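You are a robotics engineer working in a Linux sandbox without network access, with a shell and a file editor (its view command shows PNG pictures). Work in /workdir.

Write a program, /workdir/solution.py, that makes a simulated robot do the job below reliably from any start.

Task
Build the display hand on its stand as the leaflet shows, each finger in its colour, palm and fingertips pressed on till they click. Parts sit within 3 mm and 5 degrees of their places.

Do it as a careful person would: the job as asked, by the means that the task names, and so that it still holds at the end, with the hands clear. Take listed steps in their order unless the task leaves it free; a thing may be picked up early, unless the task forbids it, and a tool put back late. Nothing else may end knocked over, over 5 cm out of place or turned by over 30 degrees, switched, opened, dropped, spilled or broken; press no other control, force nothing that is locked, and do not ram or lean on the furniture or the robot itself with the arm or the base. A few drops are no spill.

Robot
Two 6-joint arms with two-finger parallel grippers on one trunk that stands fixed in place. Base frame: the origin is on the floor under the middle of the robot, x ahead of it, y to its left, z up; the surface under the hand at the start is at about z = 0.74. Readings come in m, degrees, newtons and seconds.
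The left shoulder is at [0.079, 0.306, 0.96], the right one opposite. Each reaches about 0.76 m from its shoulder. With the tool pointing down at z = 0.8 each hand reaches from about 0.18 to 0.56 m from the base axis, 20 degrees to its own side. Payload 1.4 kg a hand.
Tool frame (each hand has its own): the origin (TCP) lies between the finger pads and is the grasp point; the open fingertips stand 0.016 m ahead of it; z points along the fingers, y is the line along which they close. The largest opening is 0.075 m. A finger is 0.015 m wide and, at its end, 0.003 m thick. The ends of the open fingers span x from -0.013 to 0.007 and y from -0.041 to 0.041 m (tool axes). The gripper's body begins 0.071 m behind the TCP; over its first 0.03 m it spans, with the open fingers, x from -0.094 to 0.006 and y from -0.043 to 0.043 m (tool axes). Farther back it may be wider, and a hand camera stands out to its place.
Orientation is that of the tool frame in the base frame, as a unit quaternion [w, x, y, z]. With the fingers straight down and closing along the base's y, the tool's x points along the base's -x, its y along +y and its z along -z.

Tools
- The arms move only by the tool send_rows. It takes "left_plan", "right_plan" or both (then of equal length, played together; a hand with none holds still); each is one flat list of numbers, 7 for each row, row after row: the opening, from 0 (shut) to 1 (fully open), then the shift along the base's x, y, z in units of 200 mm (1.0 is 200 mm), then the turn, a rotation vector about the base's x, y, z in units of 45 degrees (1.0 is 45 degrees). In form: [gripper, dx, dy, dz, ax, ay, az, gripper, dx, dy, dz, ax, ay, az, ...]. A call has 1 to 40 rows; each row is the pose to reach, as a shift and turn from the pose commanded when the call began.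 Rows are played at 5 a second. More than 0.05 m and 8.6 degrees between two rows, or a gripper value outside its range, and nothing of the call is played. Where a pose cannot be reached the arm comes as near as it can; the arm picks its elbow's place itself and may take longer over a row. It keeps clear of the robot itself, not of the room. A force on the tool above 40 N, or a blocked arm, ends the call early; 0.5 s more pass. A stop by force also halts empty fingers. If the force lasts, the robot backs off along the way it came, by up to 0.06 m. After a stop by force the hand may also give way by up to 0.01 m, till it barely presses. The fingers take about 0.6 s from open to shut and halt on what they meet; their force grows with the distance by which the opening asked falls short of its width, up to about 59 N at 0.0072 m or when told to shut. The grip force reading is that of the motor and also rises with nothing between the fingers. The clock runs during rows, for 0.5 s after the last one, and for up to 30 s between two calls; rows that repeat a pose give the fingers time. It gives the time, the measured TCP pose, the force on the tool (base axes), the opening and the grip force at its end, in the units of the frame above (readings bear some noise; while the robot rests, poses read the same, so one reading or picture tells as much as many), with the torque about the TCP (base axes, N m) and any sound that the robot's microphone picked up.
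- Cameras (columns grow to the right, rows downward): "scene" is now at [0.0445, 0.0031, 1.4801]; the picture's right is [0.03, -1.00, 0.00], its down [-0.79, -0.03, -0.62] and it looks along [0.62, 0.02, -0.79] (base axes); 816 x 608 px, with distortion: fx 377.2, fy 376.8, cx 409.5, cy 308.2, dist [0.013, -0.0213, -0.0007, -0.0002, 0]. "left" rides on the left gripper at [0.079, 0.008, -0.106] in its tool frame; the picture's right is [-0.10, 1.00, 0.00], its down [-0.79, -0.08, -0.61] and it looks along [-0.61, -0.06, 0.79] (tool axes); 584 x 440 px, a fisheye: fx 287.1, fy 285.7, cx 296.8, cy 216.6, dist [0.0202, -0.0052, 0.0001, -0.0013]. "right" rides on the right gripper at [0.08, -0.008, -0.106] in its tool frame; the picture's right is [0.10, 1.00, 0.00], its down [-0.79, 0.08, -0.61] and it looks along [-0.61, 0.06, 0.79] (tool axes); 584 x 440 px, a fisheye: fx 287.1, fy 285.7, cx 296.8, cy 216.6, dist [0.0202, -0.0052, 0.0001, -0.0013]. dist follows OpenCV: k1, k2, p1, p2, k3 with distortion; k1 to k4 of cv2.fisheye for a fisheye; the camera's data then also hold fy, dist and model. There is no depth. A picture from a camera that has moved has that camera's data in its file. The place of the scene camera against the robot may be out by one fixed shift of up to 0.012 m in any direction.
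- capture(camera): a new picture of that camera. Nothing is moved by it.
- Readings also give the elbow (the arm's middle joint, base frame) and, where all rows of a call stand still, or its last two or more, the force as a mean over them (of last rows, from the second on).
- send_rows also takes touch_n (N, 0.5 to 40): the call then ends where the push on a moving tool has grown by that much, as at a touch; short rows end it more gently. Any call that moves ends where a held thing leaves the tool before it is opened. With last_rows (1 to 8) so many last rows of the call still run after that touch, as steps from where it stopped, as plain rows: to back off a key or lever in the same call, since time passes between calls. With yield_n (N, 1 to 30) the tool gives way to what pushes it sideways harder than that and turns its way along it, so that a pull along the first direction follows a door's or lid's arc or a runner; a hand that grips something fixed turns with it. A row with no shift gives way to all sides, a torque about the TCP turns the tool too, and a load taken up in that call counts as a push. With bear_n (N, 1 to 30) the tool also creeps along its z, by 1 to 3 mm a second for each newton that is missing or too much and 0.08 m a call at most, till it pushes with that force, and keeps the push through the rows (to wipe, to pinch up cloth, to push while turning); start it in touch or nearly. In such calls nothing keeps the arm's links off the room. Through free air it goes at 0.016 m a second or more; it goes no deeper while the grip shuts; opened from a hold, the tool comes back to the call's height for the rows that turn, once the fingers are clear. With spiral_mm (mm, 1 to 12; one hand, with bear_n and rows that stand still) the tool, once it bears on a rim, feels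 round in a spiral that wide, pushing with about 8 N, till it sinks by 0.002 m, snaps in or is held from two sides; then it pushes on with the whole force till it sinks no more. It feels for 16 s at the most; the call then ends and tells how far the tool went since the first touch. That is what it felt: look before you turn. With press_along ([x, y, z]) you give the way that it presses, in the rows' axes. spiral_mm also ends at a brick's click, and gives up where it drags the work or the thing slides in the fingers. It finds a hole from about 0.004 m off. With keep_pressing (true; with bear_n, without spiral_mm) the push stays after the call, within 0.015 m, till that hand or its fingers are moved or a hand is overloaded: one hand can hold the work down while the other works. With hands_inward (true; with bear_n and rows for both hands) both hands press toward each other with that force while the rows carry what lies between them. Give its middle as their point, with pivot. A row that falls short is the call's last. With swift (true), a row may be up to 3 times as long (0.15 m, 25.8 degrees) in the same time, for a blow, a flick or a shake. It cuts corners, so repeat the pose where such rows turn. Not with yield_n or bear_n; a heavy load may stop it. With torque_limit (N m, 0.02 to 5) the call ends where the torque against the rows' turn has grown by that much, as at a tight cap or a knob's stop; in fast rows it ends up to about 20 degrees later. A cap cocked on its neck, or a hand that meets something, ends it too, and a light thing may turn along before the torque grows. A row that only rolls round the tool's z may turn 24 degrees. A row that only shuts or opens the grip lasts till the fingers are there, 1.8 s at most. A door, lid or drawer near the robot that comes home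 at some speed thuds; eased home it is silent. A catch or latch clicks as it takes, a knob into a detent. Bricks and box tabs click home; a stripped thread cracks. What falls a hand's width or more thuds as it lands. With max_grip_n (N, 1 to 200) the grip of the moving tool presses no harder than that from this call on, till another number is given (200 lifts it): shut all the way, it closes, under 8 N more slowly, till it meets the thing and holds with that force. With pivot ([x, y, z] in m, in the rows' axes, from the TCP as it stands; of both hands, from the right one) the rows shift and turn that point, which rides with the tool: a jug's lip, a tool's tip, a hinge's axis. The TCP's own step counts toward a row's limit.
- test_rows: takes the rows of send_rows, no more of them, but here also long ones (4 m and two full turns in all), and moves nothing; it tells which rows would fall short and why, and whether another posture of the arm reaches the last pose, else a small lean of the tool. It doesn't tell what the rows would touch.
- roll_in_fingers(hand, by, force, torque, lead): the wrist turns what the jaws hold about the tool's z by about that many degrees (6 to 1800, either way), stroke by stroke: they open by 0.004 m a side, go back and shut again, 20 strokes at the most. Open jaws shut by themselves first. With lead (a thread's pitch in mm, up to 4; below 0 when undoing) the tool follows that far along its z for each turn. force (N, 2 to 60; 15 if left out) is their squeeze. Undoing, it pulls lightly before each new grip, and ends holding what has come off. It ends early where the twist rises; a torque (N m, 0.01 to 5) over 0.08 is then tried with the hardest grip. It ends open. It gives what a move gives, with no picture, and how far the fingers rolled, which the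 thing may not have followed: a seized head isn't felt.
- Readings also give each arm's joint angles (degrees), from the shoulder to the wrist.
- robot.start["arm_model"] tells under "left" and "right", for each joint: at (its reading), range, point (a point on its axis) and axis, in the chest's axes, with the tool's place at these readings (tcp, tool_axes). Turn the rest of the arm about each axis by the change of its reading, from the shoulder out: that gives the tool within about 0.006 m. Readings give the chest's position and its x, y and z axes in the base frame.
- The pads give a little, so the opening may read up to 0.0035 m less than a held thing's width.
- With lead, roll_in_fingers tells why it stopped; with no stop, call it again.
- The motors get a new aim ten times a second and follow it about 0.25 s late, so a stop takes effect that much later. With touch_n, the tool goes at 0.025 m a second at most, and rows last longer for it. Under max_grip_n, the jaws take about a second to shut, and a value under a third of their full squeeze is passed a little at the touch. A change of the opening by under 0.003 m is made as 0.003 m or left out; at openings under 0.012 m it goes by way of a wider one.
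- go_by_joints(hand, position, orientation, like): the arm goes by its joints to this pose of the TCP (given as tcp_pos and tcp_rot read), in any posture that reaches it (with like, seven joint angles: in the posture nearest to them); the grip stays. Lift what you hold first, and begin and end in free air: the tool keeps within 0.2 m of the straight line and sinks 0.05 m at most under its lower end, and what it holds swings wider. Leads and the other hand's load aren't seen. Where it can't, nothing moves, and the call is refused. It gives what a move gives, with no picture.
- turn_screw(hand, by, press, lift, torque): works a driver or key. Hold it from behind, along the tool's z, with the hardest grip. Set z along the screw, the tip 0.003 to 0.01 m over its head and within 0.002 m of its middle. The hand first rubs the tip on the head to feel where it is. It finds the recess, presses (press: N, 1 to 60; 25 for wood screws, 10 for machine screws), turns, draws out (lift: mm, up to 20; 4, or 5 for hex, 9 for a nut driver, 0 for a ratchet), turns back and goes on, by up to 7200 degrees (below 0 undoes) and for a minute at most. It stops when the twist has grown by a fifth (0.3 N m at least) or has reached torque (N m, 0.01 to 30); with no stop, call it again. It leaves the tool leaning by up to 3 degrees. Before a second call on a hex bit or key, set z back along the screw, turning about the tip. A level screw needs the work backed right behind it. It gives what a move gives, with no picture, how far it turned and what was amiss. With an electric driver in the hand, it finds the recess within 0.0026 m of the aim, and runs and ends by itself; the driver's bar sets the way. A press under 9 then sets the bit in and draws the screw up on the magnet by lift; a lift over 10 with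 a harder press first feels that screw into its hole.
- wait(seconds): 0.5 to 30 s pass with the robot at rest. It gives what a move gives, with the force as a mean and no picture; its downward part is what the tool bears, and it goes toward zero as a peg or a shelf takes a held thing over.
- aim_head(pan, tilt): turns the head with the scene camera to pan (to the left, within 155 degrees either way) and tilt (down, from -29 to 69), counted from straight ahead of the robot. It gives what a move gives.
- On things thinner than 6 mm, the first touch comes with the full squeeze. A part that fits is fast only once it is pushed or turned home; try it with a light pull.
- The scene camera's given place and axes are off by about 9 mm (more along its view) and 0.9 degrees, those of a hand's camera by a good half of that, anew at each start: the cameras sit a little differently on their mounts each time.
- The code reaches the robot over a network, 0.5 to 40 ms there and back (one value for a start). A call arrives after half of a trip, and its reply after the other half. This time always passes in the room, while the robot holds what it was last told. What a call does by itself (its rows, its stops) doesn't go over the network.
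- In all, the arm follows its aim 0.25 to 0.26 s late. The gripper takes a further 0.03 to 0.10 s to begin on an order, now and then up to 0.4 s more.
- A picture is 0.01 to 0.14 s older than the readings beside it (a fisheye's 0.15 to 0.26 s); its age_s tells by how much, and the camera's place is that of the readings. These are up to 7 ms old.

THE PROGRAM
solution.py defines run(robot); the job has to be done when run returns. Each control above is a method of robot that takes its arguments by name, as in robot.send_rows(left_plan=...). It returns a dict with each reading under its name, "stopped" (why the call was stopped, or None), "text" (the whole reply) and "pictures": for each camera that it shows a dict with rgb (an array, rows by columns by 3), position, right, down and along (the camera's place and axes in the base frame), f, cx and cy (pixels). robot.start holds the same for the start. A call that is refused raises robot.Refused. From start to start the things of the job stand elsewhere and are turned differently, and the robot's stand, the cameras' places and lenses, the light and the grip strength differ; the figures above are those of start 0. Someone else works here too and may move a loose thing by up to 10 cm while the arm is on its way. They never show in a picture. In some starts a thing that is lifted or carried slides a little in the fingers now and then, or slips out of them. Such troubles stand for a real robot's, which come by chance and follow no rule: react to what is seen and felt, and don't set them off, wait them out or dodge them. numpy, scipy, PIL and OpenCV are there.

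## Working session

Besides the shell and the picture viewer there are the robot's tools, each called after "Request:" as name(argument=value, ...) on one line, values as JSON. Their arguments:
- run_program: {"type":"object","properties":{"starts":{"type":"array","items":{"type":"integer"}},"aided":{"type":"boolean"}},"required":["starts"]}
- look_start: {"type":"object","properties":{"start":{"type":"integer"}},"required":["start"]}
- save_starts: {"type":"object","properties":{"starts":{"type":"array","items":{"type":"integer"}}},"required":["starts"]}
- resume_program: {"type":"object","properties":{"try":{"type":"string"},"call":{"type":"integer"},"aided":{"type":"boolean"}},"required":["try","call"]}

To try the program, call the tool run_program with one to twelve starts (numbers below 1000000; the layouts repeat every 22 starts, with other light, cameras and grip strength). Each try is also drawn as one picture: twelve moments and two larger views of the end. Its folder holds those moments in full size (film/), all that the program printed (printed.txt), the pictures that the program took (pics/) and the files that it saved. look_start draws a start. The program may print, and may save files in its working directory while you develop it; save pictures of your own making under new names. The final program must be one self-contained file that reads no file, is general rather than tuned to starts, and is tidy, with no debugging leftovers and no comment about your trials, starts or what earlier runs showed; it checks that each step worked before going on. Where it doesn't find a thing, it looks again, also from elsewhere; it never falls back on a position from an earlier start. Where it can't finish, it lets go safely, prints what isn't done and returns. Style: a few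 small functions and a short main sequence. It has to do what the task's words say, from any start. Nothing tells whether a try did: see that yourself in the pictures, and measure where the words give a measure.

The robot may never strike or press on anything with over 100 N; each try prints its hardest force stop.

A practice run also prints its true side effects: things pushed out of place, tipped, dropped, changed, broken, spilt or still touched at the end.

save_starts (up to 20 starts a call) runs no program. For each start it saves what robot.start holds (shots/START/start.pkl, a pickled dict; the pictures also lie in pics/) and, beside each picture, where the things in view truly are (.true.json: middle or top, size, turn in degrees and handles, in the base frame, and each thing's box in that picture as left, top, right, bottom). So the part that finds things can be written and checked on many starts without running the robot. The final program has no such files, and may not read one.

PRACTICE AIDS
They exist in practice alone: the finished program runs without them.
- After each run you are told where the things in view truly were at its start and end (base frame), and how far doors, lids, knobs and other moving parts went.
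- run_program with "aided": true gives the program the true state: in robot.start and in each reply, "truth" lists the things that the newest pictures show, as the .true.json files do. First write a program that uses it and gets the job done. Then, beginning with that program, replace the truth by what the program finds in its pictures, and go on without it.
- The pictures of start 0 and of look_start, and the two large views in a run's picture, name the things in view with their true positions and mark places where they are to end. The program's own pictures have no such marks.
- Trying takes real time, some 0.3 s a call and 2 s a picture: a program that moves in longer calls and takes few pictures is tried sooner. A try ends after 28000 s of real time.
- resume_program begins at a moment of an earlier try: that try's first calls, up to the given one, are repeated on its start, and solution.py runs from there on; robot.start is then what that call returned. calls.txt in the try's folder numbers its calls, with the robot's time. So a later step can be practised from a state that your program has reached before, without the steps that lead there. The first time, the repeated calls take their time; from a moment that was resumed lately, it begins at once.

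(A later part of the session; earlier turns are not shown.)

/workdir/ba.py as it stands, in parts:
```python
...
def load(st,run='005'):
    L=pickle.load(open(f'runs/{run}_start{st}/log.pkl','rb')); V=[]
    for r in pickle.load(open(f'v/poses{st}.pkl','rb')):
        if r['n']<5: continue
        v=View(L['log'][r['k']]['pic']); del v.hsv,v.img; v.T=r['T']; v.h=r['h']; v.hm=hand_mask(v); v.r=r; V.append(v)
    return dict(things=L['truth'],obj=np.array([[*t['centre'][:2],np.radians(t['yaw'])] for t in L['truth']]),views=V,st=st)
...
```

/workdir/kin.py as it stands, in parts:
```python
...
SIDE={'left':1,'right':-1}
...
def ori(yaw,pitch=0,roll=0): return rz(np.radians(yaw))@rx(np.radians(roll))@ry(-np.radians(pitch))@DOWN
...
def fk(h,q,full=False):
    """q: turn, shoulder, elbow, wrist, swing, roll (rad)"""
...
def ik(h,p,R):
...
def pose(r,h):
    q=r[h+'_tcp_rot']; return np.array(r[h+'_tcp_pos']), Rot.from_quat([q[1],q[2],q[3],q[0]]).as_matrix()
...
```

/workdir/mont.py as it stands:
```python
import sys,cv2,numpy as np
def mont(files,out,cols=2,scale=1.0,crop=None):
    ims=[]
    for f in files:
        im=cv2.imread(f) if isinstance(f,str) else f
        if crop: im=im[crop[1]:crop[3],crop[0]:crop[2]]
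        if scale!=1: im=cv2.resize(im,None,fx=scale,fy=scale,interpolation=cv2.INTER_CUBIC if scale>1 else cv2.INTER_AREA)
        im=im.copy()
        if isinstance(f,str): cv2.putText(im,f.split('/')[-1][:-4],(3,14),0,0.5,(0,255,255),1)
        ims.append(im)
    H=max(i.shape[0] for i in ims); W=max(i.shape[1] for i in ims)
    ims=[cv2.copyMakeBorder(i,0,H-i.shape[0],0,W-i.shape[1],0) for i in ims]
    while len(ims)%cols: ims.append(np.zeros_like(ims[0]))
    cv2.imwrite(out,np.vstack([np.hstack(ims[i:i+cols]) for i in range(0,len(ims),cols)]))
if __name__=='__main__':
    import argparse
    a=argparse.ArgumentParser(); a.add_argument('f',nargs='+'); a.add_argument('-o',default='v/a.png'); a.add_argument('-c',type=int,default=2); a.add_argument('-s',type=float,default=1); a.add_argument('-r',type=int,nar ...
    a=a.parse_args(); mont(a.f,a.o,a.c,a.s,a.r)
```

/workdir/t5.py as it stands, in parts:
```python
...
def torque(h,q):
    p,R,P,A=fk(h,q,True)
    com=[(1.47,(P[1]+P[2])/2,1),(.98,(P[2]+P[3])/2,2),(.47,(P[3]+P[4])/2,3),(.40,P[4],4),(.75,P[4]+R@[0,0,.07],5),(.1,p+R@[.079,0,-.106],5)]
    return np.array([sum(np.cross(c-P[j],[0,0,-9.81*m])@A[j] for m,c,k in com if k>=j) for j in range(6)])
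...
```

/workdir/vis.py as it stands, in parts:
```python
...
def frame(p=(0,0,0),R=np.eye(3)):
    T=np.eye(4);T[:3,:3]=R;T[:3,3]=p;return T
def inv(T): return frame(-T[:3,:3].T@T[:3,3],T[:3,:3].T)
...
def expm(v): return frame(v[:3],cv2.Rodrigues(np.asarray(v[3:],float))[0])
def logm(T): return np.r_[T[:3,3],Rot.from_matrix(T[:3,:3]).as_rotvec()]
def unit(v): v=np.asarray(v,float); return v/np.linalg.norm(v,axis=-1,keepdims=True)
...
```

```bash
cd /workdir; cat > t6.py <<'EOF'
exec(open('t5.py').read().split("for D in sets:")[0])
for D in sets:
  L=pickle.load(open(f"runs/005_start{D['st']}/log.pkl",'rb'))['log']
  for h in SIDE:
    V=[v for v in D['views'] if v['h']==h]
    G=[inv(frame(*pose(v['read'],h)))@v['T0'] for v in V]; M0=G[0]@expm(np.mean([logm(inv(G[0])@g) for g in G],0))
    for v in V:
        t=v['T0']@inv(M0); v['q']=ik(h,t[:3,3],t[:3,:3]); v['tau']=torque(h,v['q'])
        pr=L[v['k']-1]; v['dq']=v['q']-ik(h,*pose(pr['read'],h)) if pr['cam']==h else np.zeros(6)
        v['L']=np.linalg.cholesky(np.linalg.inv(np.linalg.inv(v['H'])*2+np.diag([.0002**2]*3+[.001**2]*3))).T
    def res(x,raw=False):
        out=[];dd=[]
        for v in V:
            q=v['q']+x[6:12]+x[12:18]*v['tau']+x[18:24]*np.tanh(v['dq']/.02)
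            f=lambda q: logm(inv(frame(*fk(h,q))@M0@expm(x[:6]))@v['T'])
            e=f(q); out.append(v['L']@e if not raw else e)
            if raw:
                J=v['L']@np.array([(f(q+d*1e-5)-e)/1e-5 for d in np.eye(6)]).T; dd.append(-np.linalg.solve(J.T@J+np.eye(6)/.01**2,J.T@v['L']@e))
        return (np.array(out),np.array(dd)) if raw else np.r_[np.concatenate(out),x[:3]/.01,x[3:6]/.02,x[6:12]/.05,x[12:]/.02]
    x=least_squares(res,np.zeros(24),loss='soft_l1').x; e,dd=res(x,True); md=np.median(np.abs(e),0)*1.48
    print(D['st'],h[0],'res',md[:3]*1000,np.degrees(md[3:]),'jres',np.degrees(np.median(np.abs(dd),0)*1.48),'\n   mount',x[:3]*1000,np.degrees(x[3:6]),'off',np.degrees(x[6:12]),'flex',np.degrees(x[13:18]),'dir',np.degrees(x[18:24]))
    if (D['st'],h) in((19,'right'),):
        for v,d in zip(V,dd): print(v['k'],np.degrees(d),np.degrees(v['dq']).round(0),v['tau'][1:])
EOF
python3 t6.py
```

```text
0 l res [5.52 7.72 2.75] [0.89 0.5  0.66] jres [0.07 0.15 0.07 0.05 0.07 0.2 ] 
   mount [ 1.63 -0.75  1.11] [-0.76  0.4  -0.16] off [ 1.45 -0.65  2.24 -0.21  1.7  -2.62] flex [-0.04 -0.33  0.71  0.33  0.08] dir [-0.16  0.   -0.02  0.05 -0.   -0.01]
0 r res [1.45 1.81 1.34] [0.29 0.26 0.21] jres [0.4  0.24 0.33 0.36 0.2  0.38] 
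   mount [-1.39 -1.05 -4.  ] [ 0.11  0.11 -0.1 ] off [-1.07 -2.    2.51 -2.16 -2.98 -1.26] flex [ 0.09 -0.15  0.5   1.24  0.01] dir [-0.08  0.05 -0.04  0.   -0.08 -0.03]
13 l res [1.14 1.65 0.71] [0.27 0.24 0.11] jres [0.18 0.16 0.28 0.28 0.3  0.21] 
   mount [ 2.17 -7.21  0.26] [0.03 0.23 0.14] off [ 0.76  0.42 -1.04  0.49  1.11  0.25] flex [0.01 0.08 0.61 0.14 2.75] dir [-0.13  0.02  0.03  0.04 -0.19 -0.01]
13 r res [1.66 2.07 0.89] [0.51 0.2  0.2 ] jres [0.33 0.25 0.41 0.33 0.46 0.21] 
   mount [ 3.22  1.66 -1.32] [-0.04  0.01 -0.26] off [ 0.29  0.44 -2.05  0.54  1.01 -0.77] flex [ 0.02  0.26  0.21 -1.03  0.26] dir [-0.21 -0.    0.03 -0.   -0.   -0.11]
19 l res [1.25 1.8  0.7 ] [0.31 0.21 0.12] jres [0.2  0.23 0.36 0.29 0.24 0.26] 
   mount [ 5.89 -0.82 -9.95] [-0.17 -0.15 -0.02] off [ 0.33  0.57 -2.33  0.43  0.88  1.58] flex [-0.01  0.32  0.46  0.69 -0.54] dir [-0.2   0.04  0.    0.02 -0.1  -0.03]
19 r res [3.32 2.36 2.63] [0.24 0.36 0.51] jres [0.82 0.23 0.35 0.66 0.49 0.99] 
   mount [ 2.34 -8.17  7.72] [ 0.02  0.43 -0.02] off [-0.91  3.83 -3.98  3.4   0.14 -1.34] flex [-0.15  0.18  0.27 -1.92  1.98] dir [-0.21 -0.09 -0.03  0.2   0.34 -0.15]
37 [-0.55 -0.24 -0.19  0.92 -0.23 -0.42] [0. 0. 0. 0. 0. 0.] [7.83 5.42 0.68 0.12 0.02]
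38 [-0.46 -0.2  -0.07  0.47 -0.21 -0.4 ] [ 0.  0. -3.  2. -0. -0.] [8.   5.54 0.68 0.12 0.02]
39 [-1.24  0.1  -0.18  1.06  0.52 -1.42] [ 24.   8. -17.  32.  24.  97.] [ 8.84  5.26  0.05  0.08 -0.01]
40 [ 1.02 -0.17  0.18 -0.67  0.11  1.28] [ -56.  -33.   46.  -20.  -36. -106.] [ 3.57  4.94  0.27  0.24 -0.01]
41 [-0.33  0.24 -0.19 -0.31 -0.13 -0.27] [ 47.  25. -48.  38.  44.  36.] [ 7.65  5.2  -0.21 -0.14  0.01]
42 [-0.53  0.16 -0.16 -0.17  0.23 -0.43] [ 1.  1. -2.  1. -0.  1.] [ 7.82  5.21 -0.22 -0.14  0.01]
43 [-0.6   0.36 -0.58  0.72  1.25 -0.45] [-6.  3. -1. -2. -6. 52.] [ 8.27  5.2  -0.2   0.02  0.01]
44 [-0.11  0.2   0.3  -0.68  0.14 -0.17] [-25. -36.  50. -47. -29. -63.] [ 3.26  5.75  0.73  0.16 -0.  ]
47 [ 0.4   0.28  0.02 -0.59 -0.34  0.69] [-59. -38.  40.  -8.  -6.   1.] [4.48 5.89 0.44 0.08 0.  ]
48 [ 0.6   0.17 -0.37  0.19 -0.5   0.71] [  8.  21. -16.  -9.  12.  33.] [ 7.69  5.93  0.52  0.03 -0.  ]
51 [ 1.    0.02 -0.47  0.44 -1.18  0.93] [-64. -28.  51. -22.   9.  92.] [ 6.97  4.76 -0.26  0.    0.02]
52 [ 0.07 -0.11  0.06 -0.01  0.01 -0.22] [ 27. -16.  22. -43. -18. -62.] [5.19 5.54 0.78 0.05 0.01]
53 [ 0.22  0.02  0.78 -1.84 -0.64 -0.15] [  1. -20.  -2.  37.  35.  83.] [ 2.49  5.79  0.38 -0.13  0.  ]
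54 [-0.19  0.05  0.76 -1.53 -0.33 -0.23] [ 0.  1. -0. -0.  0.  1.] [ 2.59  5.78  0.37 -0.13  0.  ]
57 [-0.65 -0.14  0.29 -0.24 -0.38 -0.78] [ 23. -25.  24. -16.  19.  77.] [ 4.94  5.63  0.45 -0.02 -0.01]
58 [-0.85  0.03  0.22 -0.45 -0.24 -0.96] [ 1. -0.  0. -0.  0.  1.] [ 4.89  5.63  0.45 -0.02 -0.01]
59 [ 1.22  0.11 -0.46 -0.26 -0.68  1.37] [-45.  17. -22.  24. -33. -99.] [ 7.15  5.3  -0.01  0.14 -0.01]
61 [ 0.06 -0.01 -0.15  0.07 -0.81 -0.11] [  6. -37.  39.  -5.  15.  29.] [ 5.99  5.74  0.32 -0.17  0.01]
62 [-0.05  0.11 -0.24 -0.18 -0.44 -0.14] [-0.  0. -1.  1. -0. -0.] [ 6.04  5.76  0.33 -0.17  0.01]
64 [-0.09  0.05  0.   -0.38  0.21 -0.06] [ 15. -61.  67. -10. -19.   9.] [ 4.7   5.37 -0.08 -0.03 -0.01]
68 [-0.44  0.05 -0.05  0.39 -0.12 -0.67] [  5.   1. -11. -10.  12.  65.] [ 7.45  5.78  0.37 -0.05 -0.  ]
69 [-0.68 -0.2   0.51 -0.31  0.03 -0.77] [ 12.  10.  11.   3.   1. -86.] [ 7.62  4.47 -0.29 -0.22  0.01]
70 [-0.87 -0.21  0.51 -0.13  0.26 -0.7 ] [ 0. -0.  1. -0. -0.  0.] [ 7.57  4.42 -0.31 -0.22  0.01]
71 [ 0.59  0.77 -1.92  1.36  0.5   0.76] [-50.  10. -23.  14. -15.  98.] [ 9.43  4.86 -0.35  0.11  0.01]
72 [-0.75  1.05 -1.49  1.21  1.05 -0.83] [ 54.  17. -28.  12.   3. -28.] [11.6   5.05 -0.39  0.04  0.01]
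```

```bash
cd /workdir; cat > t6.py <<'EOF'
exec(open('t5.py').read().split("for D in sets:")[0])
for D in sets:
  L=pickle.load(open(f"runs/005_start{D['st']}/log.pkl",'rb'))['log']
  for h in SIDE:
    V=[v for v in D['views'] if v['h']==h]
    G=[inv(frame(*pose(v['read'],h)))@v['T0'] for v in V]; M0=G[0]@expm(np.mean([logm(inv(G[0])@g) for g in G],0))
    for v in V:
        t=v['T0']@inv(M0); v['q']=ik(h,t[:3,3],t[:3,:3]); v['tau']=torque(h,v['q'])
        pr=L[v['k']-1]; v['dq']=v['q']-ik(h,*pose(pr['read'],h)) if pr['cam']==h else np.zeros(6)
        v['L']=np.linalg.cholesky(np.linalg.inv(np.linalg.inv(v['H'])*2+np.diag([.0002**2]*3+[.001**2]*3))).T
    B=frame([.06,.3*SIDE[h],.96])
    def model(x,q):
        p,R,P,A=fk(h,q,True); p=p+x[29]*unit(P[2]-P[1])+x[30]*unit(P[3]-P[2])
        return B@expm(np.r_[x[24:29],0])@inv(B)@frame(p,R)@M0@expm(x[:6])
    def res(x,raw=False):
        out=[];dd=[]
        for v in V:
            q=v['q']+x[6:12]+x[12:18]*v['tau']+x[18:24]*np.tanh(v['dq']/.02)
            f=lambda q: logm(inv(model(x,q))@v['T'])
            e=f(q); out.append(v['L']@e if not raw else e)
            if raw:
                J=v['L']@np.array([(f(q+d*1e-5)-e)/1e-5 for d in np.eye(6)]).T; dd.append(-np.linalg.solve(J.T@J+np.eye(6)/.01**2,J.T@v['L']@e))
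        return (np.array(out),np.array(dd)) if raw else np.r_[np.concatenate(out),x[:3]/.01,x[3:6]/.02,x[6:12]/.05,x[12:24]/.01,x[24:]/.01]
    x=least_squares(res,np.zeros(31),loss='soft_l1',max_nfev=25,x_scale='jac').x; e,dd=res(x,True); md=np.median(np.abs(e),0)*1.48
    print(D['st'],h[0],'res',md[:3]*1000,np.degrees(md[3:]),'jres',np.degrees(np.median(np.abs(dd),0)*1.48),'base',x[24:27]*1000,np.degrees(x[27:29]),'len',x[29:]*1000,'\n   mount',x[:3]*1000,np.degrees(x[3:6]),'off',np.degrees(x[6:12]),'flex',np.degrees(x[13:18]),'dir',np.degrees(x[18:24]))
EOF
time python3 t6.py
```

```text
0 l res [5.42 8.39 1.57] [0.76 0.52 0.81] jres [0.06 0.08 0.04 0.04 0.07 0.11] base [-2.33  1.31 -7.36] [ 0.   -0.67] len [-2.63  0.  ] 
   mount [2.34 3.48 0.3 ] [-0.47  0.27 -0.28] off [ 1.34 -0.56  0.11  0.66  1.73 -2.68] flex [-0.04 -0.08  0.26  0.02  0.  ] dir [-0.18 -0.05 -0.01 -0.02  0.03 -0.05]
0 r res [0.39 0.66 0.57] [0.13 0.13 0.09] jres [0.07 0.09 0.2  0.22 0.1  0.14] base [-7.22 -3.13 -0.56] [-0.52 -0.5 ] len [-0.76 -0.04] 
   mount [-0.52 -0.98 -2.67] [ 0.31  0.06 -0.13] off [-0.95 -0.12  0.11 -1.73 -3.51 -1.03] flex [ 0.04 -0.02  0.44  0.84 -0.37] dir [-0.14 -0.07 -0.05 -0.05 -0.05 -0.05]
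13 l res [0.54 0.63 0.58] [0.09 0.11 0.07] jres [0.08 0.1  0.13 0.14 0.11 0.1 ] base [ 3.35  0.71 -3.98] [ 0.25 -1.24] len [0.57 0.13] 
   mount [ 2.43 -7.04 -0.46] [0.05 0.23 0.08] off [ 0.54  0.45  0.22  0.71  1.63 -0.02] flex [ 0.04 -0.06  0.56  0.9  -0.12] dir [-0.14 -0.05 -0.01  0.   -0.05 -0.03]
13 r res [1.45 2.09 0.97] [0.37 0.23 0.14] jres [0.15 0.28 0.28 0.22 0.22 0.18] base [ 1.49  1.8  -5.49] [ 0.03 -0.94] len [0.67 0.69] 
   mount [ 1.67  2.41 -2.86] [ 0.01  0.11 -0.1 ] off [ 0.39  0.21 -0.71  0.85  1.07 -0.65] flex [0.05 0.09 0.2  0.16 0.2 ] dir [-0.15 -0.05 -0.04  0.01 -0.04 -0.03]
19 l res [0.9  1.17 0.73] [0.17 0.2  0.09] jres [0.15 0.17 0.25 0.19 0.14 0.17] base [ 4.24 -1.86 -9.02] [ 0.29 -0.51] len [-0.08 -2.15] 
   mount [  6.54   0.62 -11.62] [-0.28 -0.19 -0.08] off [ 0.34 -0.24  0.07  1.48  1.13  1.55] flex [ 0.03 -0.17  0.57  0.7   0.01] dir [-0.15 -0.04 -0.02 -0.01 -0.04 -0.05]
19 r res [0.58 0.69 0.47] [0.17 0.1  0.07] jres [0.14 0.09 0.14 0.11 0.06 0.15] base [17.82  1.72 -3.4 ] [ 0.03 -1.37] len [-0.1  -0.58] 
   mount [ 2.25 -5.12  7.  ] [-0.29  0.1  -0.19] off [-0.41  0.47  0.97  3.22 -0.59 -0.95] flex [ 0.05 -0.04  0.58  0.76  0.11] dir [-0.13 -0.05 -0.03 -0.01 -0.05 -0.04]
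real	0m16.091s
user	0m16.160s
sys	0m0.116s
```

```bash
cd /workdir; cat > t7.py <<'EOF'
exec(open('t5.py').read().split("for D in sets:")[0])
for st in (13,19):
  L=pickle.load(open(f"runs/005_start{st}/log.pkl",'rb'))['log']
  for h in SIDE:
    E=[e for e in L if e['cam']==h]; rows=[]
    for a,b in zip(E,E[1:]):
        qc=ik(h,*b['cmd']); q=ik(h,*pose(b['read'],h))
        rv=Rot.from_matrix(b['cmd'][1]@a['cmd'][1].T).as_rotvec()
        qp=ik(h,b['cmd'][0]+.15*(a['cmd'][0]-b['cmd'][0]),Rot.from_rotvec(-rv*.15).as_matrix()@b['cmd'][1])
        rows.append((np.degrees(q-qc),np.degrees(qc-qp),torque(h,q)))
    e,d,t=map(np.array,zip(*rows))
    print(st,h)
    for j in range(6):
        ok=np.abs(d[:,j])>.8; A=np.c_[np.ones(ok.sum()),np.sign(d[ok,j]),t[ok,j]]; x=np.linalg.lstsq(A,e[ok,j],rcond=1e-6)[0]
        print('  j',j+1,'bias,fric,grav',x,'res %.2f'%np.std(e[ok,j]-A@x),ok.sum())
    if st==19 and h=='left':
        for r in rows[:22]: print(r[0],r[1].round(1))
EOF
python3 t7.py
```

```text
13 left
  j 1 bias,fric,grav [-0.02 -0.12  0.  ] res 0.09 23
  j 2 bias,fric,grav [ 0.19 -0.35 -0.02] res 0.15 26
  j 3 bias,fric,grav [-0.09 -0.36  0.01] res 0.28 22
  j 4 bias,fric,grav [ 0.09 -0.24  0.07] res 0.28 22
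  j 5 bias,fric,grav [-0.04 -0.23 -0.02] res 0.10 21
  j 6 bias,fric,grav [ 0.08 -0.31 -1.39] res 0.17 24
13 right
  j 1 bias,fric,grav [-0.03 -0.18  0.  ] res 0.13 22
  j 2 bias,fric,grav [ 0.07 -0.37 -0.02] res 0.17 25
  j 3 bias,fric,grav [-0.11 -0.4   0.03] res 0.30 24
  j 4 bias,fric,grav [ 0.19 -0.33 -0.26] res 0.29 21
  j 5 bias,fric,grav [-0.03 -0.27  0.21] res 0.17 22
  j 6 bias,fric,grav [-0.04 -0.14  5.26] res 0.09 22
19 left
  j 1 bias,fric,grav [ 0.   -0.19  0.  ] res 0.13 23
  j 2 bias,fric,grav [ 0.07 -0.4   0.  ] res 0.22 23
  j 3 bias,fric,grav [ 1.29 -0.27 -0.26] res 0.33 24
  j 4 bias,fric,grav [ 0.09 -0.22  0.17] res 0.24 22
  j 5 bias,fric,grav [-0.02 -0.24  0.46] res 0.10 20
  j 6 bias,fric,grav [-0.01 -0.25  2.26] res 0.21 26
[ 0.25 -0.54  0.44 -0.14 -0.27  0.05] [-0.1  0.   0.  -0.   0.  -0.1]
[ 0.64  0.28 -0.2   0.06  0.56  0.68] [-9.2 -8.5  8.6 -2.7 -9.4 -4. ]
[ 0.06 -0.66  0.87 -0.5  -0.22 -0.29] [ -2.2  14.5 -22.8  15.6   5.9  17.4]
[-0.09 -0.39  0.37 -0.15  0.2   0.55] [  7.4   6.2 -11.3   8.9  -1.8 -16.4]
[ 0.12 -0.29  0.14 -0.03  0.19  0.5 ] [-0.1  0.1 -0.1  0.   0.  -0.1]
[ 0.08 -0.25  0.02  0.27 -0.27 -0.33] [-2.2  1.4 -2.1 -1.   5.1 14.1]
[ 0.    0.61 -0.75  0.28  0.15  0.48] [ 5.8 -3.4  2.3  5.1 -2.6 -6.7]
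[ 0.14 -0.19  0.17  0.03  0.2  -0.25] [-6.9  2.3 -0.5  0.3 -0.4 10.6]
[-0.17  0.45  0.01  0.03  0.22 -0.17] [ 0.1 -0.1 -0.1  0.2  0.   0.1]
[ 0.2  -0.94  0.62 -0.23 -0.25 -0.14] [-1.2  5.4 -7.3  1.1  1.6  1.3]
[-0.27 -0.13  0.2  -0.18  0.23  0.26] [  7.6   3.9  -6.8   5.4  -4.  -17.4]
[ 0.18 -0.4   0.18 -0.08 -0.35 -0.19] [-4.9  6.  -8.8  5.   5.9 10.8]
[ 0.01 -0.34  0.29 -0.37 -0.04 -0.12] [-0.1  0.4 -0.7  0.4 -0.1 -0.1]
[-0.28 -0.4  -0.03 -0.35 -0.24  0.13] [ 5.6  1.   1.9  3.3  1.5 -9.8]
[ 0.19 -0.17 -0.25  0.38  0.36 -0.07] [-1.9  1.3 -3.8  0.3 -0.4  3. ]
[-0.12  0.64 -0.73  0.76 -0.34 -0.35] [ 5.  -0.6  1.3 -1.7  4.7 13.7]
[-0.32 -0.25 -0.35  0.48 -0.46 -0.51] [ 0.1  0.1 -0.  -0.1  0.1  0.1]
[-0.28 -0.24  0.06 -0.08 -0.34  0.03] [ 1.9  1.6 -0.2  3.6  0.9 -7.4]
[ 0.07  0.13 -0.63  0.59  0.03 -0.03] [-2.4  0.2  3.3 -8.  -6.4 -1.1]
[-0.09 -0.31  0.22 -0.02 -0.29 -0.42] [ 0.2  6.5 -9.5  8.9  3.1  5.1]
[ 0.15  0.12 -0.75  0.66 -0.3   0.06] [-0.1  0.   0.1 -0.2  0.  -0.1]
[ 0.36  0.62 -0.29 -0.21 -0.31 -0.02] [-0.5 -3.9  2.2 -0.2  1.5  3.4]
19 right
  j 1 bias,fric,grav [-0.05 -0.17  0.  ] res 0.18 21
  j 2 bias,fric,grav [-0.05 -0.4   0.02] res 0.24 20
  j 3 bias,fric,grav [ 0.38 -0.34 -0.09] res 0.39 25
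  j 4 bias,fric,grav [ 0.08 -0.33  0.06] res 0.29 23
  j 5 bias,fric,grav [-0.08 -0.29  0.16] res 0.15 22
  j 6 bias,fric,grav [-0.02 -0.3  -1.29] res 0.22 26
```

```bash
cd /workdir; cat > exp_head.py <<'EOF'
import pickle,time
LOG=[]
def P(*a): print(*a,file=open('out.txt','a'))
np.set_printoptions(precision=2,suppress=True,linewidth=200)
class Arm:
    def __init__(s,robot,h): s.robot=robot;s.h=h;s.r=robot.start;s.p,s.R=pose(s.r,h);s.g=1.
    def go(s,p=None,R=None,g=None,hold=1,step=0.035,tag='',**kw):
        p=s.p if p is None else np.array(p,float); R=s.R if R is None else R; s.g=g=s.g if g is None else g
        d=p-s.p; rv=Rot.from_matrix(R@s.R.T).as_rotvec(degrees=True)
        n=int(max(1,np.ceil(np.linalg.norm(d)/step),np.ceil(np.linalg.norm(rv)/7)))
        rows=[]
        for k in list(range(1,n+1))+[n]*hold: rows+=[g,*(d*k/n/0.2),*(rv*k/n/45)]
        s.r=s.robot.send_rows(**{s.h+'_plan':[float(v) for v in rows]},**kw)
        s.p,s.R=p,R
        LOG.append(dict(tag=tag,h=s.h,cmd=(p,R),read={x:y for x,y in s.r.items() if x not in('pictures',)}))
        extra=[l for l in s.r['text'].split('\n') if not l.startswith(('t:','left_','right_','chest','head')) and 'joints allow' not in l]
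        if tag or extra: P(tag,s.h,'t',s.r['t'],'at',pose(s.r,s.h)[0]*1000,'cmd',p*1000,'F',s.r[s.h+'_wrist_force'],'w',s.r[s.h+'_width'],s.r[s.h+'_finger_force'],s.r['stopped'],extra)
        if s.r['stopped'] or 'out of reach' in s.r['text']: s.p,s.R=pose(s.r,s.h)
    def q(s): return ik(s.h,*pose(s.r,s.h))
    def cap(s,tag='',cam=None):
        cam=cam or s.h; r=s.robot.capture(camera=cam); LOG.append(dict(tag=tag,cam=cam,pic=r['pictures'][cam],read={x:y for x,y in s.r.items() if x not in('pictures',)},truth=r.get('truth')))
        return r
EOF
(cat kin.py | sed '/^if __name__/,$d'; cat exp_head.py; cat <<'EOF'
def run(robot):
    L,A=Arm(robot,'left'),Arm(robot,'right')
    rng=np.random.default_rng(0)
    A.go([.33,-.38,.88],ori(0,-15))
    for g in (1,.7,.45,.27,0): A.go(g=g,hold=4,tag='g'); A.cap('fing')
    A.go(g=1,hold=3)
    A.go([.40,-.10,.93],ori(0,10))
    q=ik('right',A.p,A.R)
    for k in range(40):
        q=q+np.radians(rng.normal(0,.8,6)); A.go(*fk('right',q),hold=k%2,step=.004 if k>=20 else .03); LOG[-1]['tag']='small'
    A.go([.40,-.06,.93],ori(0,0))
    L.go([.38,.22,.93],ori(-70,45)); L.go([.40,.12,.95],ori(-80,50)); L.cap('side')
    A.go([.36,-.06,.93],ori(60,0)); L.cap('side')
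    A.go([.36,-.06,.93],ori(-40,10)); L.cap('side')
    L.go([.36,.3,.95],ori(-20,20))
    A.go([.33,-.2,.9],ori(0,0),g=0); A.go([.31,-.18,.79]); A.go([.31,-.18,.775],step=.005,tag='above')
    A.go([.31,-.18,.73],step=.005,touch_n=4,tag='touch')
    A.go(tag='hold',hold=3)
    p=A.p.copy()
    for k in range(1,9): A.go(p-[0,0,.004*k],hold=2,tag='press')
    A.go(p+[0,0,.01],step=.01,tag='up')
    A.go(hold=10,bear_n=15,tag='bear'); A.go(hold=2,tag='after')
    A.go(p+[0,0,.1],g=1,tag='up')
    A.go([.44,-.07,.9],ori(0,10)); A.go([.476,-.042,.87],ori(0,10)); A.go(hold=3,tag='overpost'); A.cap('post')
    pickle.dump(LOG,open('log.pkl','wb'))
EOF
) > solution.py
```

```text
(no output)
```

Request:
run_program(starts=[0], aided=true)

```text
start 0: the program ran to its end; ended at 99 s after 83 calls; force stops 0; side effects: none; picture: runs/006_start0/film.png
truly, at the start (base frame, m): hand stand middle [0.476, -0.042, 0.777], turned -95.0 degrees; cuff middle [0.325, 0.005, 0.752], turned -53.0 degrees; wrist ring middle [0.423, -0.303, 0.747], turned 41.0 degrees; long finger segment middle [0.346, -0.074, 0.757], turned 131.0 degrees; long finger segment middle [0.562, -0.266, 0.755], turned -97.0 degrees; short finger segment middle [0.488, -0.18, 0.749], turned 12.0 degrees; long finger segment middle [0.416, -0.158, 0.758], turned -103.0 degrees; short finger segment middle [0.46, 0.37, 0.751], turned -42.0 degrees; long finger segment middle [0.369, 0.114, 0.756], turned -92.0 degrees; short finger segment middle [0.421, -0.418, 0.749], turned 13.0 degrees; long finger segment middle [0.366, -0.266, 0.752], turned -19.0 degrees; short finger segment middle [0.427, 0.234, 0.747], turned -82.0 degrees; palm middle [0.629, -0.149, 0.809],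 turned -69.0 degrees; fingertip middle [0.36, 0.375, 0.749], turned -177.0 degrees; fingertip middle [0.506, 0.138, 0.749], turned -61.0 degrees; fingertip middle [0.442, 0.131, 0.749], turned 160.0 degrees
truly, at the end (base frame, m): hand stand middle [0.476, -0.042, 0.777], turned -95.0 degrees; cuff middle [0.325, 0.005, 0.752], turned -53.0 degrees; wrist ring middle [0.423, -0.303, 0.747], turned 41.0 degrees; long finger segment middle [0.346, -0.074, 0.757], turned 131.0 degrees; long finger segment middle [0.562, -0.266, 0.755], turned -97.0 degrees; short finger segment middle [0.488, -0.18, 0.749], turned 12.0 degrees; long finger segment middle [0.416, -0.158, 0.758], turned -103.0 degrees; short finger segment middle [0.46, 0.37, 0.751], turned -42.0 degrees; long finger segment middle [0.369, 0.114, 0.756], turned -92.0 degrees; short finger segment middle [0.421, -0.418, 0.749], turned 13.0 degrees; long finger segment middle [0.366, -0.266, 0.752], turned -19.0 degrees; short finger segment middle [0.427, 0.234, 0.747], turned -82.0 degrees; palm middle [0.629, -0.149, 0.809], turned -69.0 degrees; fingertip middle [0.36, 0.375, 0.749], turned -177.0 degrees; fingertip middle [0.506, 0.138, 0.749], turned -61.0 degrees; fingertip middle [0.442, 0.131, 0.749], turned 160.0 degrees
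```

```bash
cd /workdir; cat runs/006_start0/out.txt | cut -c1-330; python3 - <<'EOF'
import pickle,numpy as np
from mont import mont
from kin import *
np.set_printoptions(precision=2,suppress=True,linewidth=200)
L=pickle.load(open('runs/006_start0/log.pkl','rb'))
mont([e['pic']['rgb'][...,::-1] for e in L if 'pic' in e and e['tag'] in('side','post')],'v/a.png',2,1.2)
S=[e for e in L if e['tag']=='small']
e=np.array([np.degrees(ik('right',*x['cmd'])-ik('right',*pose(x['read'],'right'))) for x in S]); q=np.array([np.degrees(ik('right',*pose(x['read'],'right'))) for x in S]); dq=np.diff(q,axis=0); e=e[1:]
for j in range(6):
    m=np.abs(dq[:,j])>.15; s=e[m,j]*np.sign(dq[m,j]); print(j+1,'moving: lag %.2f sd %.2f n %d'%(s.mean(),s.std(),m.sum()),'bias %.2f'%(e[m,j]-s.mean()*np.sign(dq[m,j])).mean(),'stuck',e[~m,j])
# stiffness
X=[];Y=[]
for x in L:
    if x['tag'] in('small','press','hold'):
        q=ik('right',*pose(x['read'],'right')); p,R,P,A=fk('right',q,True)
        tau=np.cross(A,p-P)@x['read']['right_wrist_force']+A@x['read']['right_ft_torque']; X.append(ik('right',*x['cmd'])-q);Y.append(tau)
        if x['tag']!='small': print(x['tag'],np.degrees(X[-1]),tau,x['read']['right_ft_torque'])
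X=np.array(X)[:40];Y=np.array(Y)[:40]
for j in range(6): a=np.polyfit(X[:,j],Y[:,j],1); print(j+1,a,np.std(Y[:,j]-np.polyval(a,X[:,j])).round(3))
EOF
```

```text
g right t 3.1 at [ 330.2 -378.3  882.1] cmd [ 330. -380.  880.] F [0.0, -0.3, 0.5] w 0.075 0.1 None []
g right t 4.8 at [ 330.5 -379.   881.5] cmd [ 330. -380.  880.] F [-0.2, 0.6, -0.2] w 0.053 0.1 None []
g right t 6.5 at [ 330.1 -379.   881.4] cmd [ 330. -380.  880.] F [-1.2, 0.2, 0.2] w 0.034 0.0 None []
g right t 8.2 at [ 330.3 -379.1  881.3] cmd [ 330. -380.  880.] F [-0.2, 1.3, 0.1] w 0.02 0.1 None []
g right t 10.0 at [ 330.3 -379.1  881.2] cmd [ 330. -380.  880.] F [-0.2, 1.2, 0.3] w 0.0 45.3 None []
above right t 75.2 at [ 312.  -179.8  777.4] cmd [ 310. -180.  775.] F [0.1, -1.0, 0.8] w 0.0 45.1 None []
touch right t 77.1 at [ 311.1 -180.   755.9] cmd [ 310. -180.  730.] F [-0.3, -0.2, 0.2] w 0.0 45.5 stopped in row 7 (right hand): the force on the tool changed by as much as was asked; the commanded pose now lies on the row's line, as far along as the tool got ["stopped in row 7 (right hand): the force on the tool changed by as
hold right t 78.4 at [ 311.1 -179.9  755.8] cmd [ 311.1 -180.   755.9] F [0.2, -0.4, 0.1] w 0.0 44.7 None []
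press right t 79.5 at [ 311.1 -180.   755.5] cmd [ 311.1 -180.   751.9] F [0.9, -0.1, 1.9] w 0.0 45.2 None []
press right t 80.7 at [ 311.  -180.   755.4] cmd [ 311.1 -180.   747.9] F [0.2, -0.6, 5.7] w 0.0 45.1 None []
press right t 81.8 at [ 311.2 -180.2  755.4] cmd [ 311.1 -180.   743.9] F [-1.0, -1.2, 11.1] w 0.0 44.9 None []
press right t 82.9 at [ 311.2 -180.2  755.3] cmd [ 311.1 -180.   739.9] F [-2.0, -2.5, 12.6] w 0.0 45.0 None []
press right t 84.0 at [ 311.2 -180.3  755.1] cmd [ 311.1 -180.   735.9] F [-3.1, -2.1, 16.5] w 0.0 45.7 None []
press right t 85.1 at [ 311.1 -180.1  755. ] cmd [ 311.1 -180.   731.9] F [-2.0, -3.5, 20.6] w 0.0 45.1 None []
press right t 86.2 at [ 311.1 -180.   754.9] cmd [ 311.1 -180.   727.9] F [-1.9, -1.8, 23.1] w 0.0 45.3 None []
press right t 87.3 at [ 311.1 -179.9  754.7] cmd [ 311.1 -180.   723.9] F [-2.1, -3.7, 25.6] w 0.0 45.5 None []
up right t 89.0 at [ 312.4 -178.9  764.5] cmd [ 311.1 -180.   765.9] F [2.5, 0.6, -0.8] w 0.0 45.0 None []
bear right t 91.8 at [ 311.7 -179.1  755.3] cmd [ 311.1 -180.   765.9] F [-1.4, -1.2, 16.7] w 0.0 45.3 None []
after right t 92.9 at [ 311.7 -179.1  755.3] cmd [ 311.1 -180.   765.9] F [-0.7, -1.2, 15.8] w 0.0 44.7 None []
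up right t 94.2 at [ 308.1 -179.1  824.5] cmd [ 311.1 -180.   855.9] F [-1.2, -0.7, -1.2] w 0.0745 0.0 None []
overpost right t 98.5 at [474.7 -42.3 841.6] cmd [476. -42. 870.] F [-2.6, -1.8, -0.6] w 0.0745 0.1 None []
1 moving: lag 0.16 sd 0.10 n 31 bias -0.01 stuck [ 0.16  0.07  0.06  0.13 -0.07 -0.05 -0.03  0.03]
2 moving: lag 0.34 sd 0.20 n 23 bias 0.01 stuck [ 0.13 -0.05  0.6  -0.07 -0.06  0.08  0.21 -0.   -0.14 -0.27  0.45  0.19  0.22 -0.27  0.41 -0.34]
3 moving: lag 0.01 sd 0.26 n 30 bias -0.12 stuck [-0.34 -0.19 -0.56  0.08 -0.27  0.21  0.23 -0.44 -0.14]
4 moving: lag 0.15 sd 0.23 n 32 bias 0.08 stuck [-0.09  0.38  0.24 -0.33 -0.05 -0.2   0.33]
5 moving: lag 0.16 sd 0.16 n 28 bias 0.01 stuck [ 0.03  0.27  0.23 -0.07  0.21  0.35  0.23 -0.49  0.07 -0.13 -0.16]
6 moving: lag 0.22 sd 0.19 n 33 bias 0.11 stuck [0.16 0.04 0.29 0.03 0.13 0.47]
hold [-0.02 -0.02  0.01  0.02 -0.   -0.02] [-0.11 -0.    0.    0.02  0.12 -0.03] [-0.05, 0.01, 0.01]
press [ 0.03  0.74 -0.06 -0.53  0.06  0.03] [-0.16 -0.6  -0.53 -0.07  0.03  0.03] [-0.01, 0.05, -0.03]
press [ 0.03  1.45  0.03 -1.32  0.06  0.03] [-0.16 -1.4  -0.62  0.3  -0.02 -0.04] [0.0, 0.07, 0.01]
press [ 0.02  2.12  0.2  -2.21 -0.04  0.02] [-0.2  -2.59 -0.79  0.77 -0.04 -0.03] [-0.01, -0.01, -0.02]
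press [ 0.04  2.75  0.4  -3.14  0.    0.04] [-0.39 -2.7  -0.37  1.16  0.06 -0.11] [0.0, -0.02, 0.0]
press [ 0.13  3.49  0.39 -3.83  0.11  0.01] [-0.16 -3.54 -0.49  1.51 -0.15 -0.09] [0.02, -0.03, 0.0]
press [ 0.04  4.1   0.61 -4.81  0.04  0.04] [-0.69 -4.66 -1.17  1.6   0.04 -0.1 ] [0.03, 0.01, -0.05]
press [ 0.09  4.58  1.01 -6.01  0.17  0.09] [-0.25 -5.45 -1.76  1.56 -0.24 -0.05] [0.01, 0.01, -0.03]
press [ 0.1   5.22  1.15 -6.9   0.21  0.1 ] [-0.68 -5.91 -1.66  1.9  -0.03 -0.16] [0.03, 0.02, 0.0]
1 [-8.03 -0.02] 0.204
2 [13.86  0.07] 0.431
3 [-90.83   0.  ] 0.887
4 [13.68  0.12] 0.694
5 [5.11 0.02] 0.074
6 [-2.4  -0.02] 0.078
```

View /workdir/v/a.png

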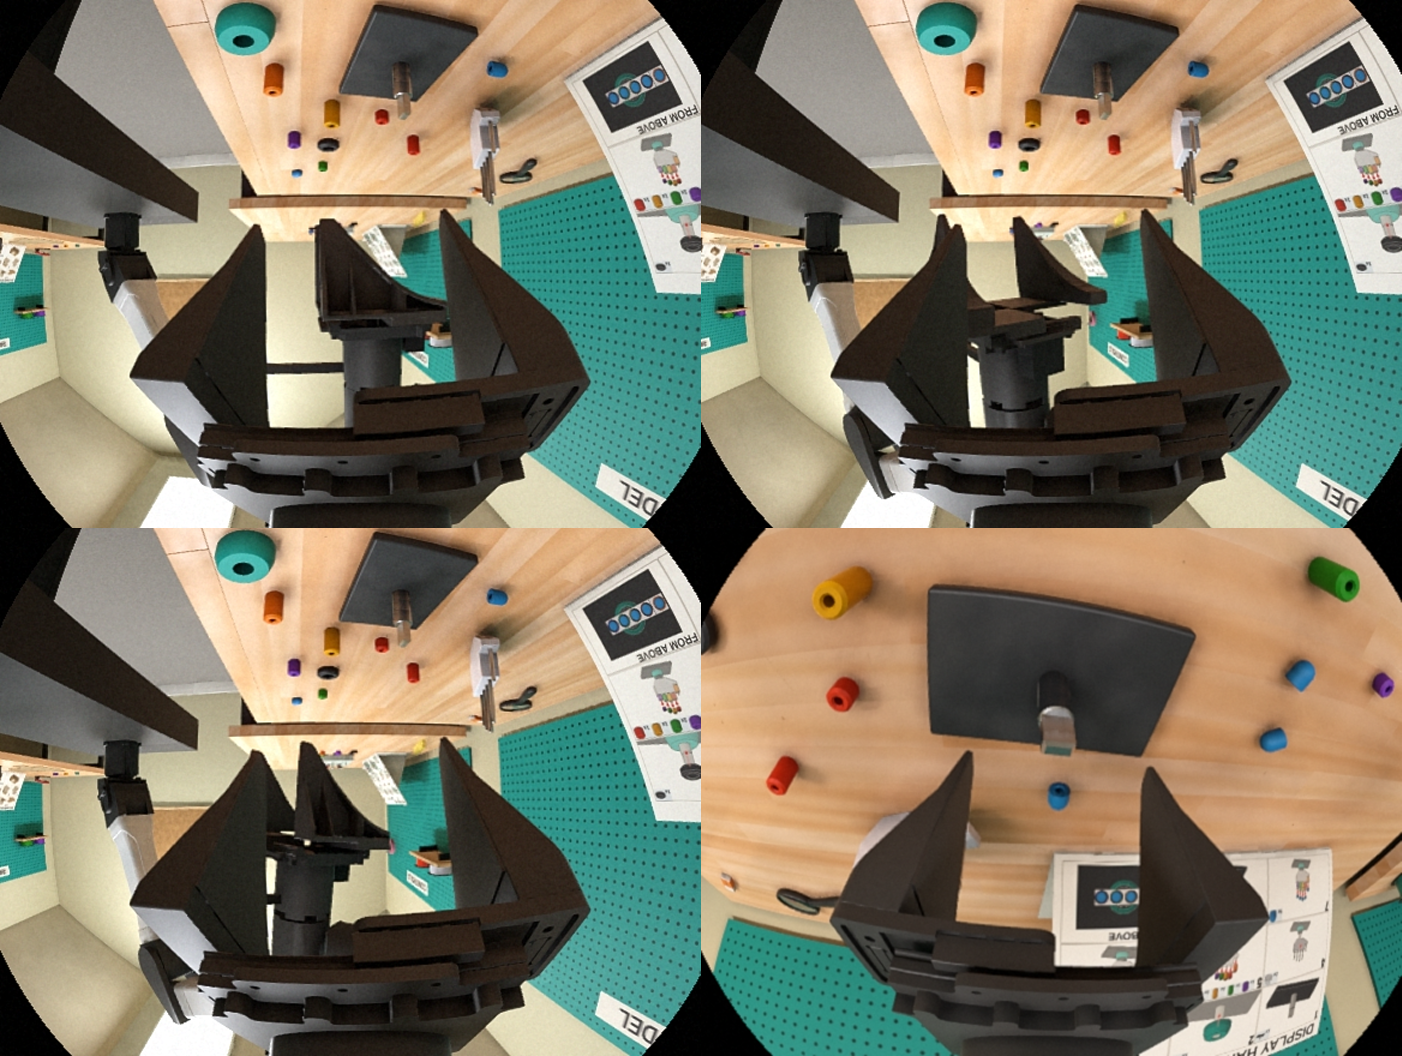

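```bash
cd /workdir; python3 - <<'EOF'
import pickle,numpy as np,cv2
from mont import mont
from kin import *
np.set_printoptions(precision=1,suppress=True,linewidth=200)
L=pickle.load(open('runs/006_start0/log.pkl','rb'))
S=[e for e in L if e['tag']=='small']
E=np.array([np.r_[(pose(x['read'],'right')[0]-x['cmd'][0])*1000,Rot.from_matrix(pose(x['read'],'right')[1]@x['cmd'][1].T).as_rotvec(degrees=True)] for x in S]); d=np.diff([x['cmd'][0] for x in S],axis=0)*1000
print(E[:20].std(0),E[20:].std(0),E.mean(0))
for k in range(20,34): print(d[k-1],E[k])
F=[e['pic']['rgb'][...,::-1] for e in L if 'pic' in e and e['tag']=='fing']
G=[e['pic']['rgb'][...,::-1] for e in L if 'pic' in e and e['tag']=='side']
g=lambda im:(255*(im/255)**.55).astype(np.uint8)
mont([cv2.resize(g(F[k][160:400,90:500]),None,fx=1.8,fy=1.8,interpolation=cv2.INTER_CUBIC) for k in(0,3)]+[cv2.resize(g(G[k][170:330,200:400]),None,fx=3.6,fy=3.6,interpolation=cv2.INTER_CUBIC) for k in(0,1)],'v/a.png',2)
EOF
```

```text
[1.1 1.1 2.1 0.2 0.4 0.2] [1.3 1.2 2.1 0.3 0.4 0.3] [-0.2 -0.2  0.3 -0.  -0.1  0.2]
[ 0.6  5.3 -4.9] [ 0.9 -0.9  1.4  0.3  0.  -0.3]
[ 8.  -1.8  0.8] [-2.4 -0.2  0.5 -0.5  0.1  0.3]
[-3.7 -2.8 -7.3] [ 0.1  1.   2.4  0.4 -0.4  0.5]
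[  3.4 -13.9  -7.6] [ 0.1  1.9  2.4  0.3 -0.5  0.5]
[6.3 7.9 8.3] [-0.7 -1.7 -0.7 -0.6 -0.   0.3]
[5.3 0.1 2.3] [-0.   0.2  1.2 -0.1  0.  -0. ]
[11.4  6.3  4.5] [-2.  -0.7 -1.8 -0.2  0.5  0. ]
[-4.8 -7.  -5.1] [-0.3  1.8 -1.2  0.1  0.1 -0.2]
[-8.9  3.9 -8.9] [ 1.7 -0.4  2.7  0.5 -0.5  0.1]
[-1.5  8.2  6.4] [ 1.6 -2.3  0.9 -0.3 -0.4 -0.1]
[-0.4 -0.1  3.8] [ 0.3 -0.3 -2.8 -0.3  0.1  0.1]
[-2.2  0.1 -8.2] [ 1.1  1.   2.6 -0.1 -0.5 -0.2]
[-8.7  5.4  1.9] [ 1.  -1.4  0.1 -0.  -0.3 -0.4]
[ 3.3  3.4 -0.3] [ 0.1 -1.2  0.8 -0.3 -0.2  0.4]
```

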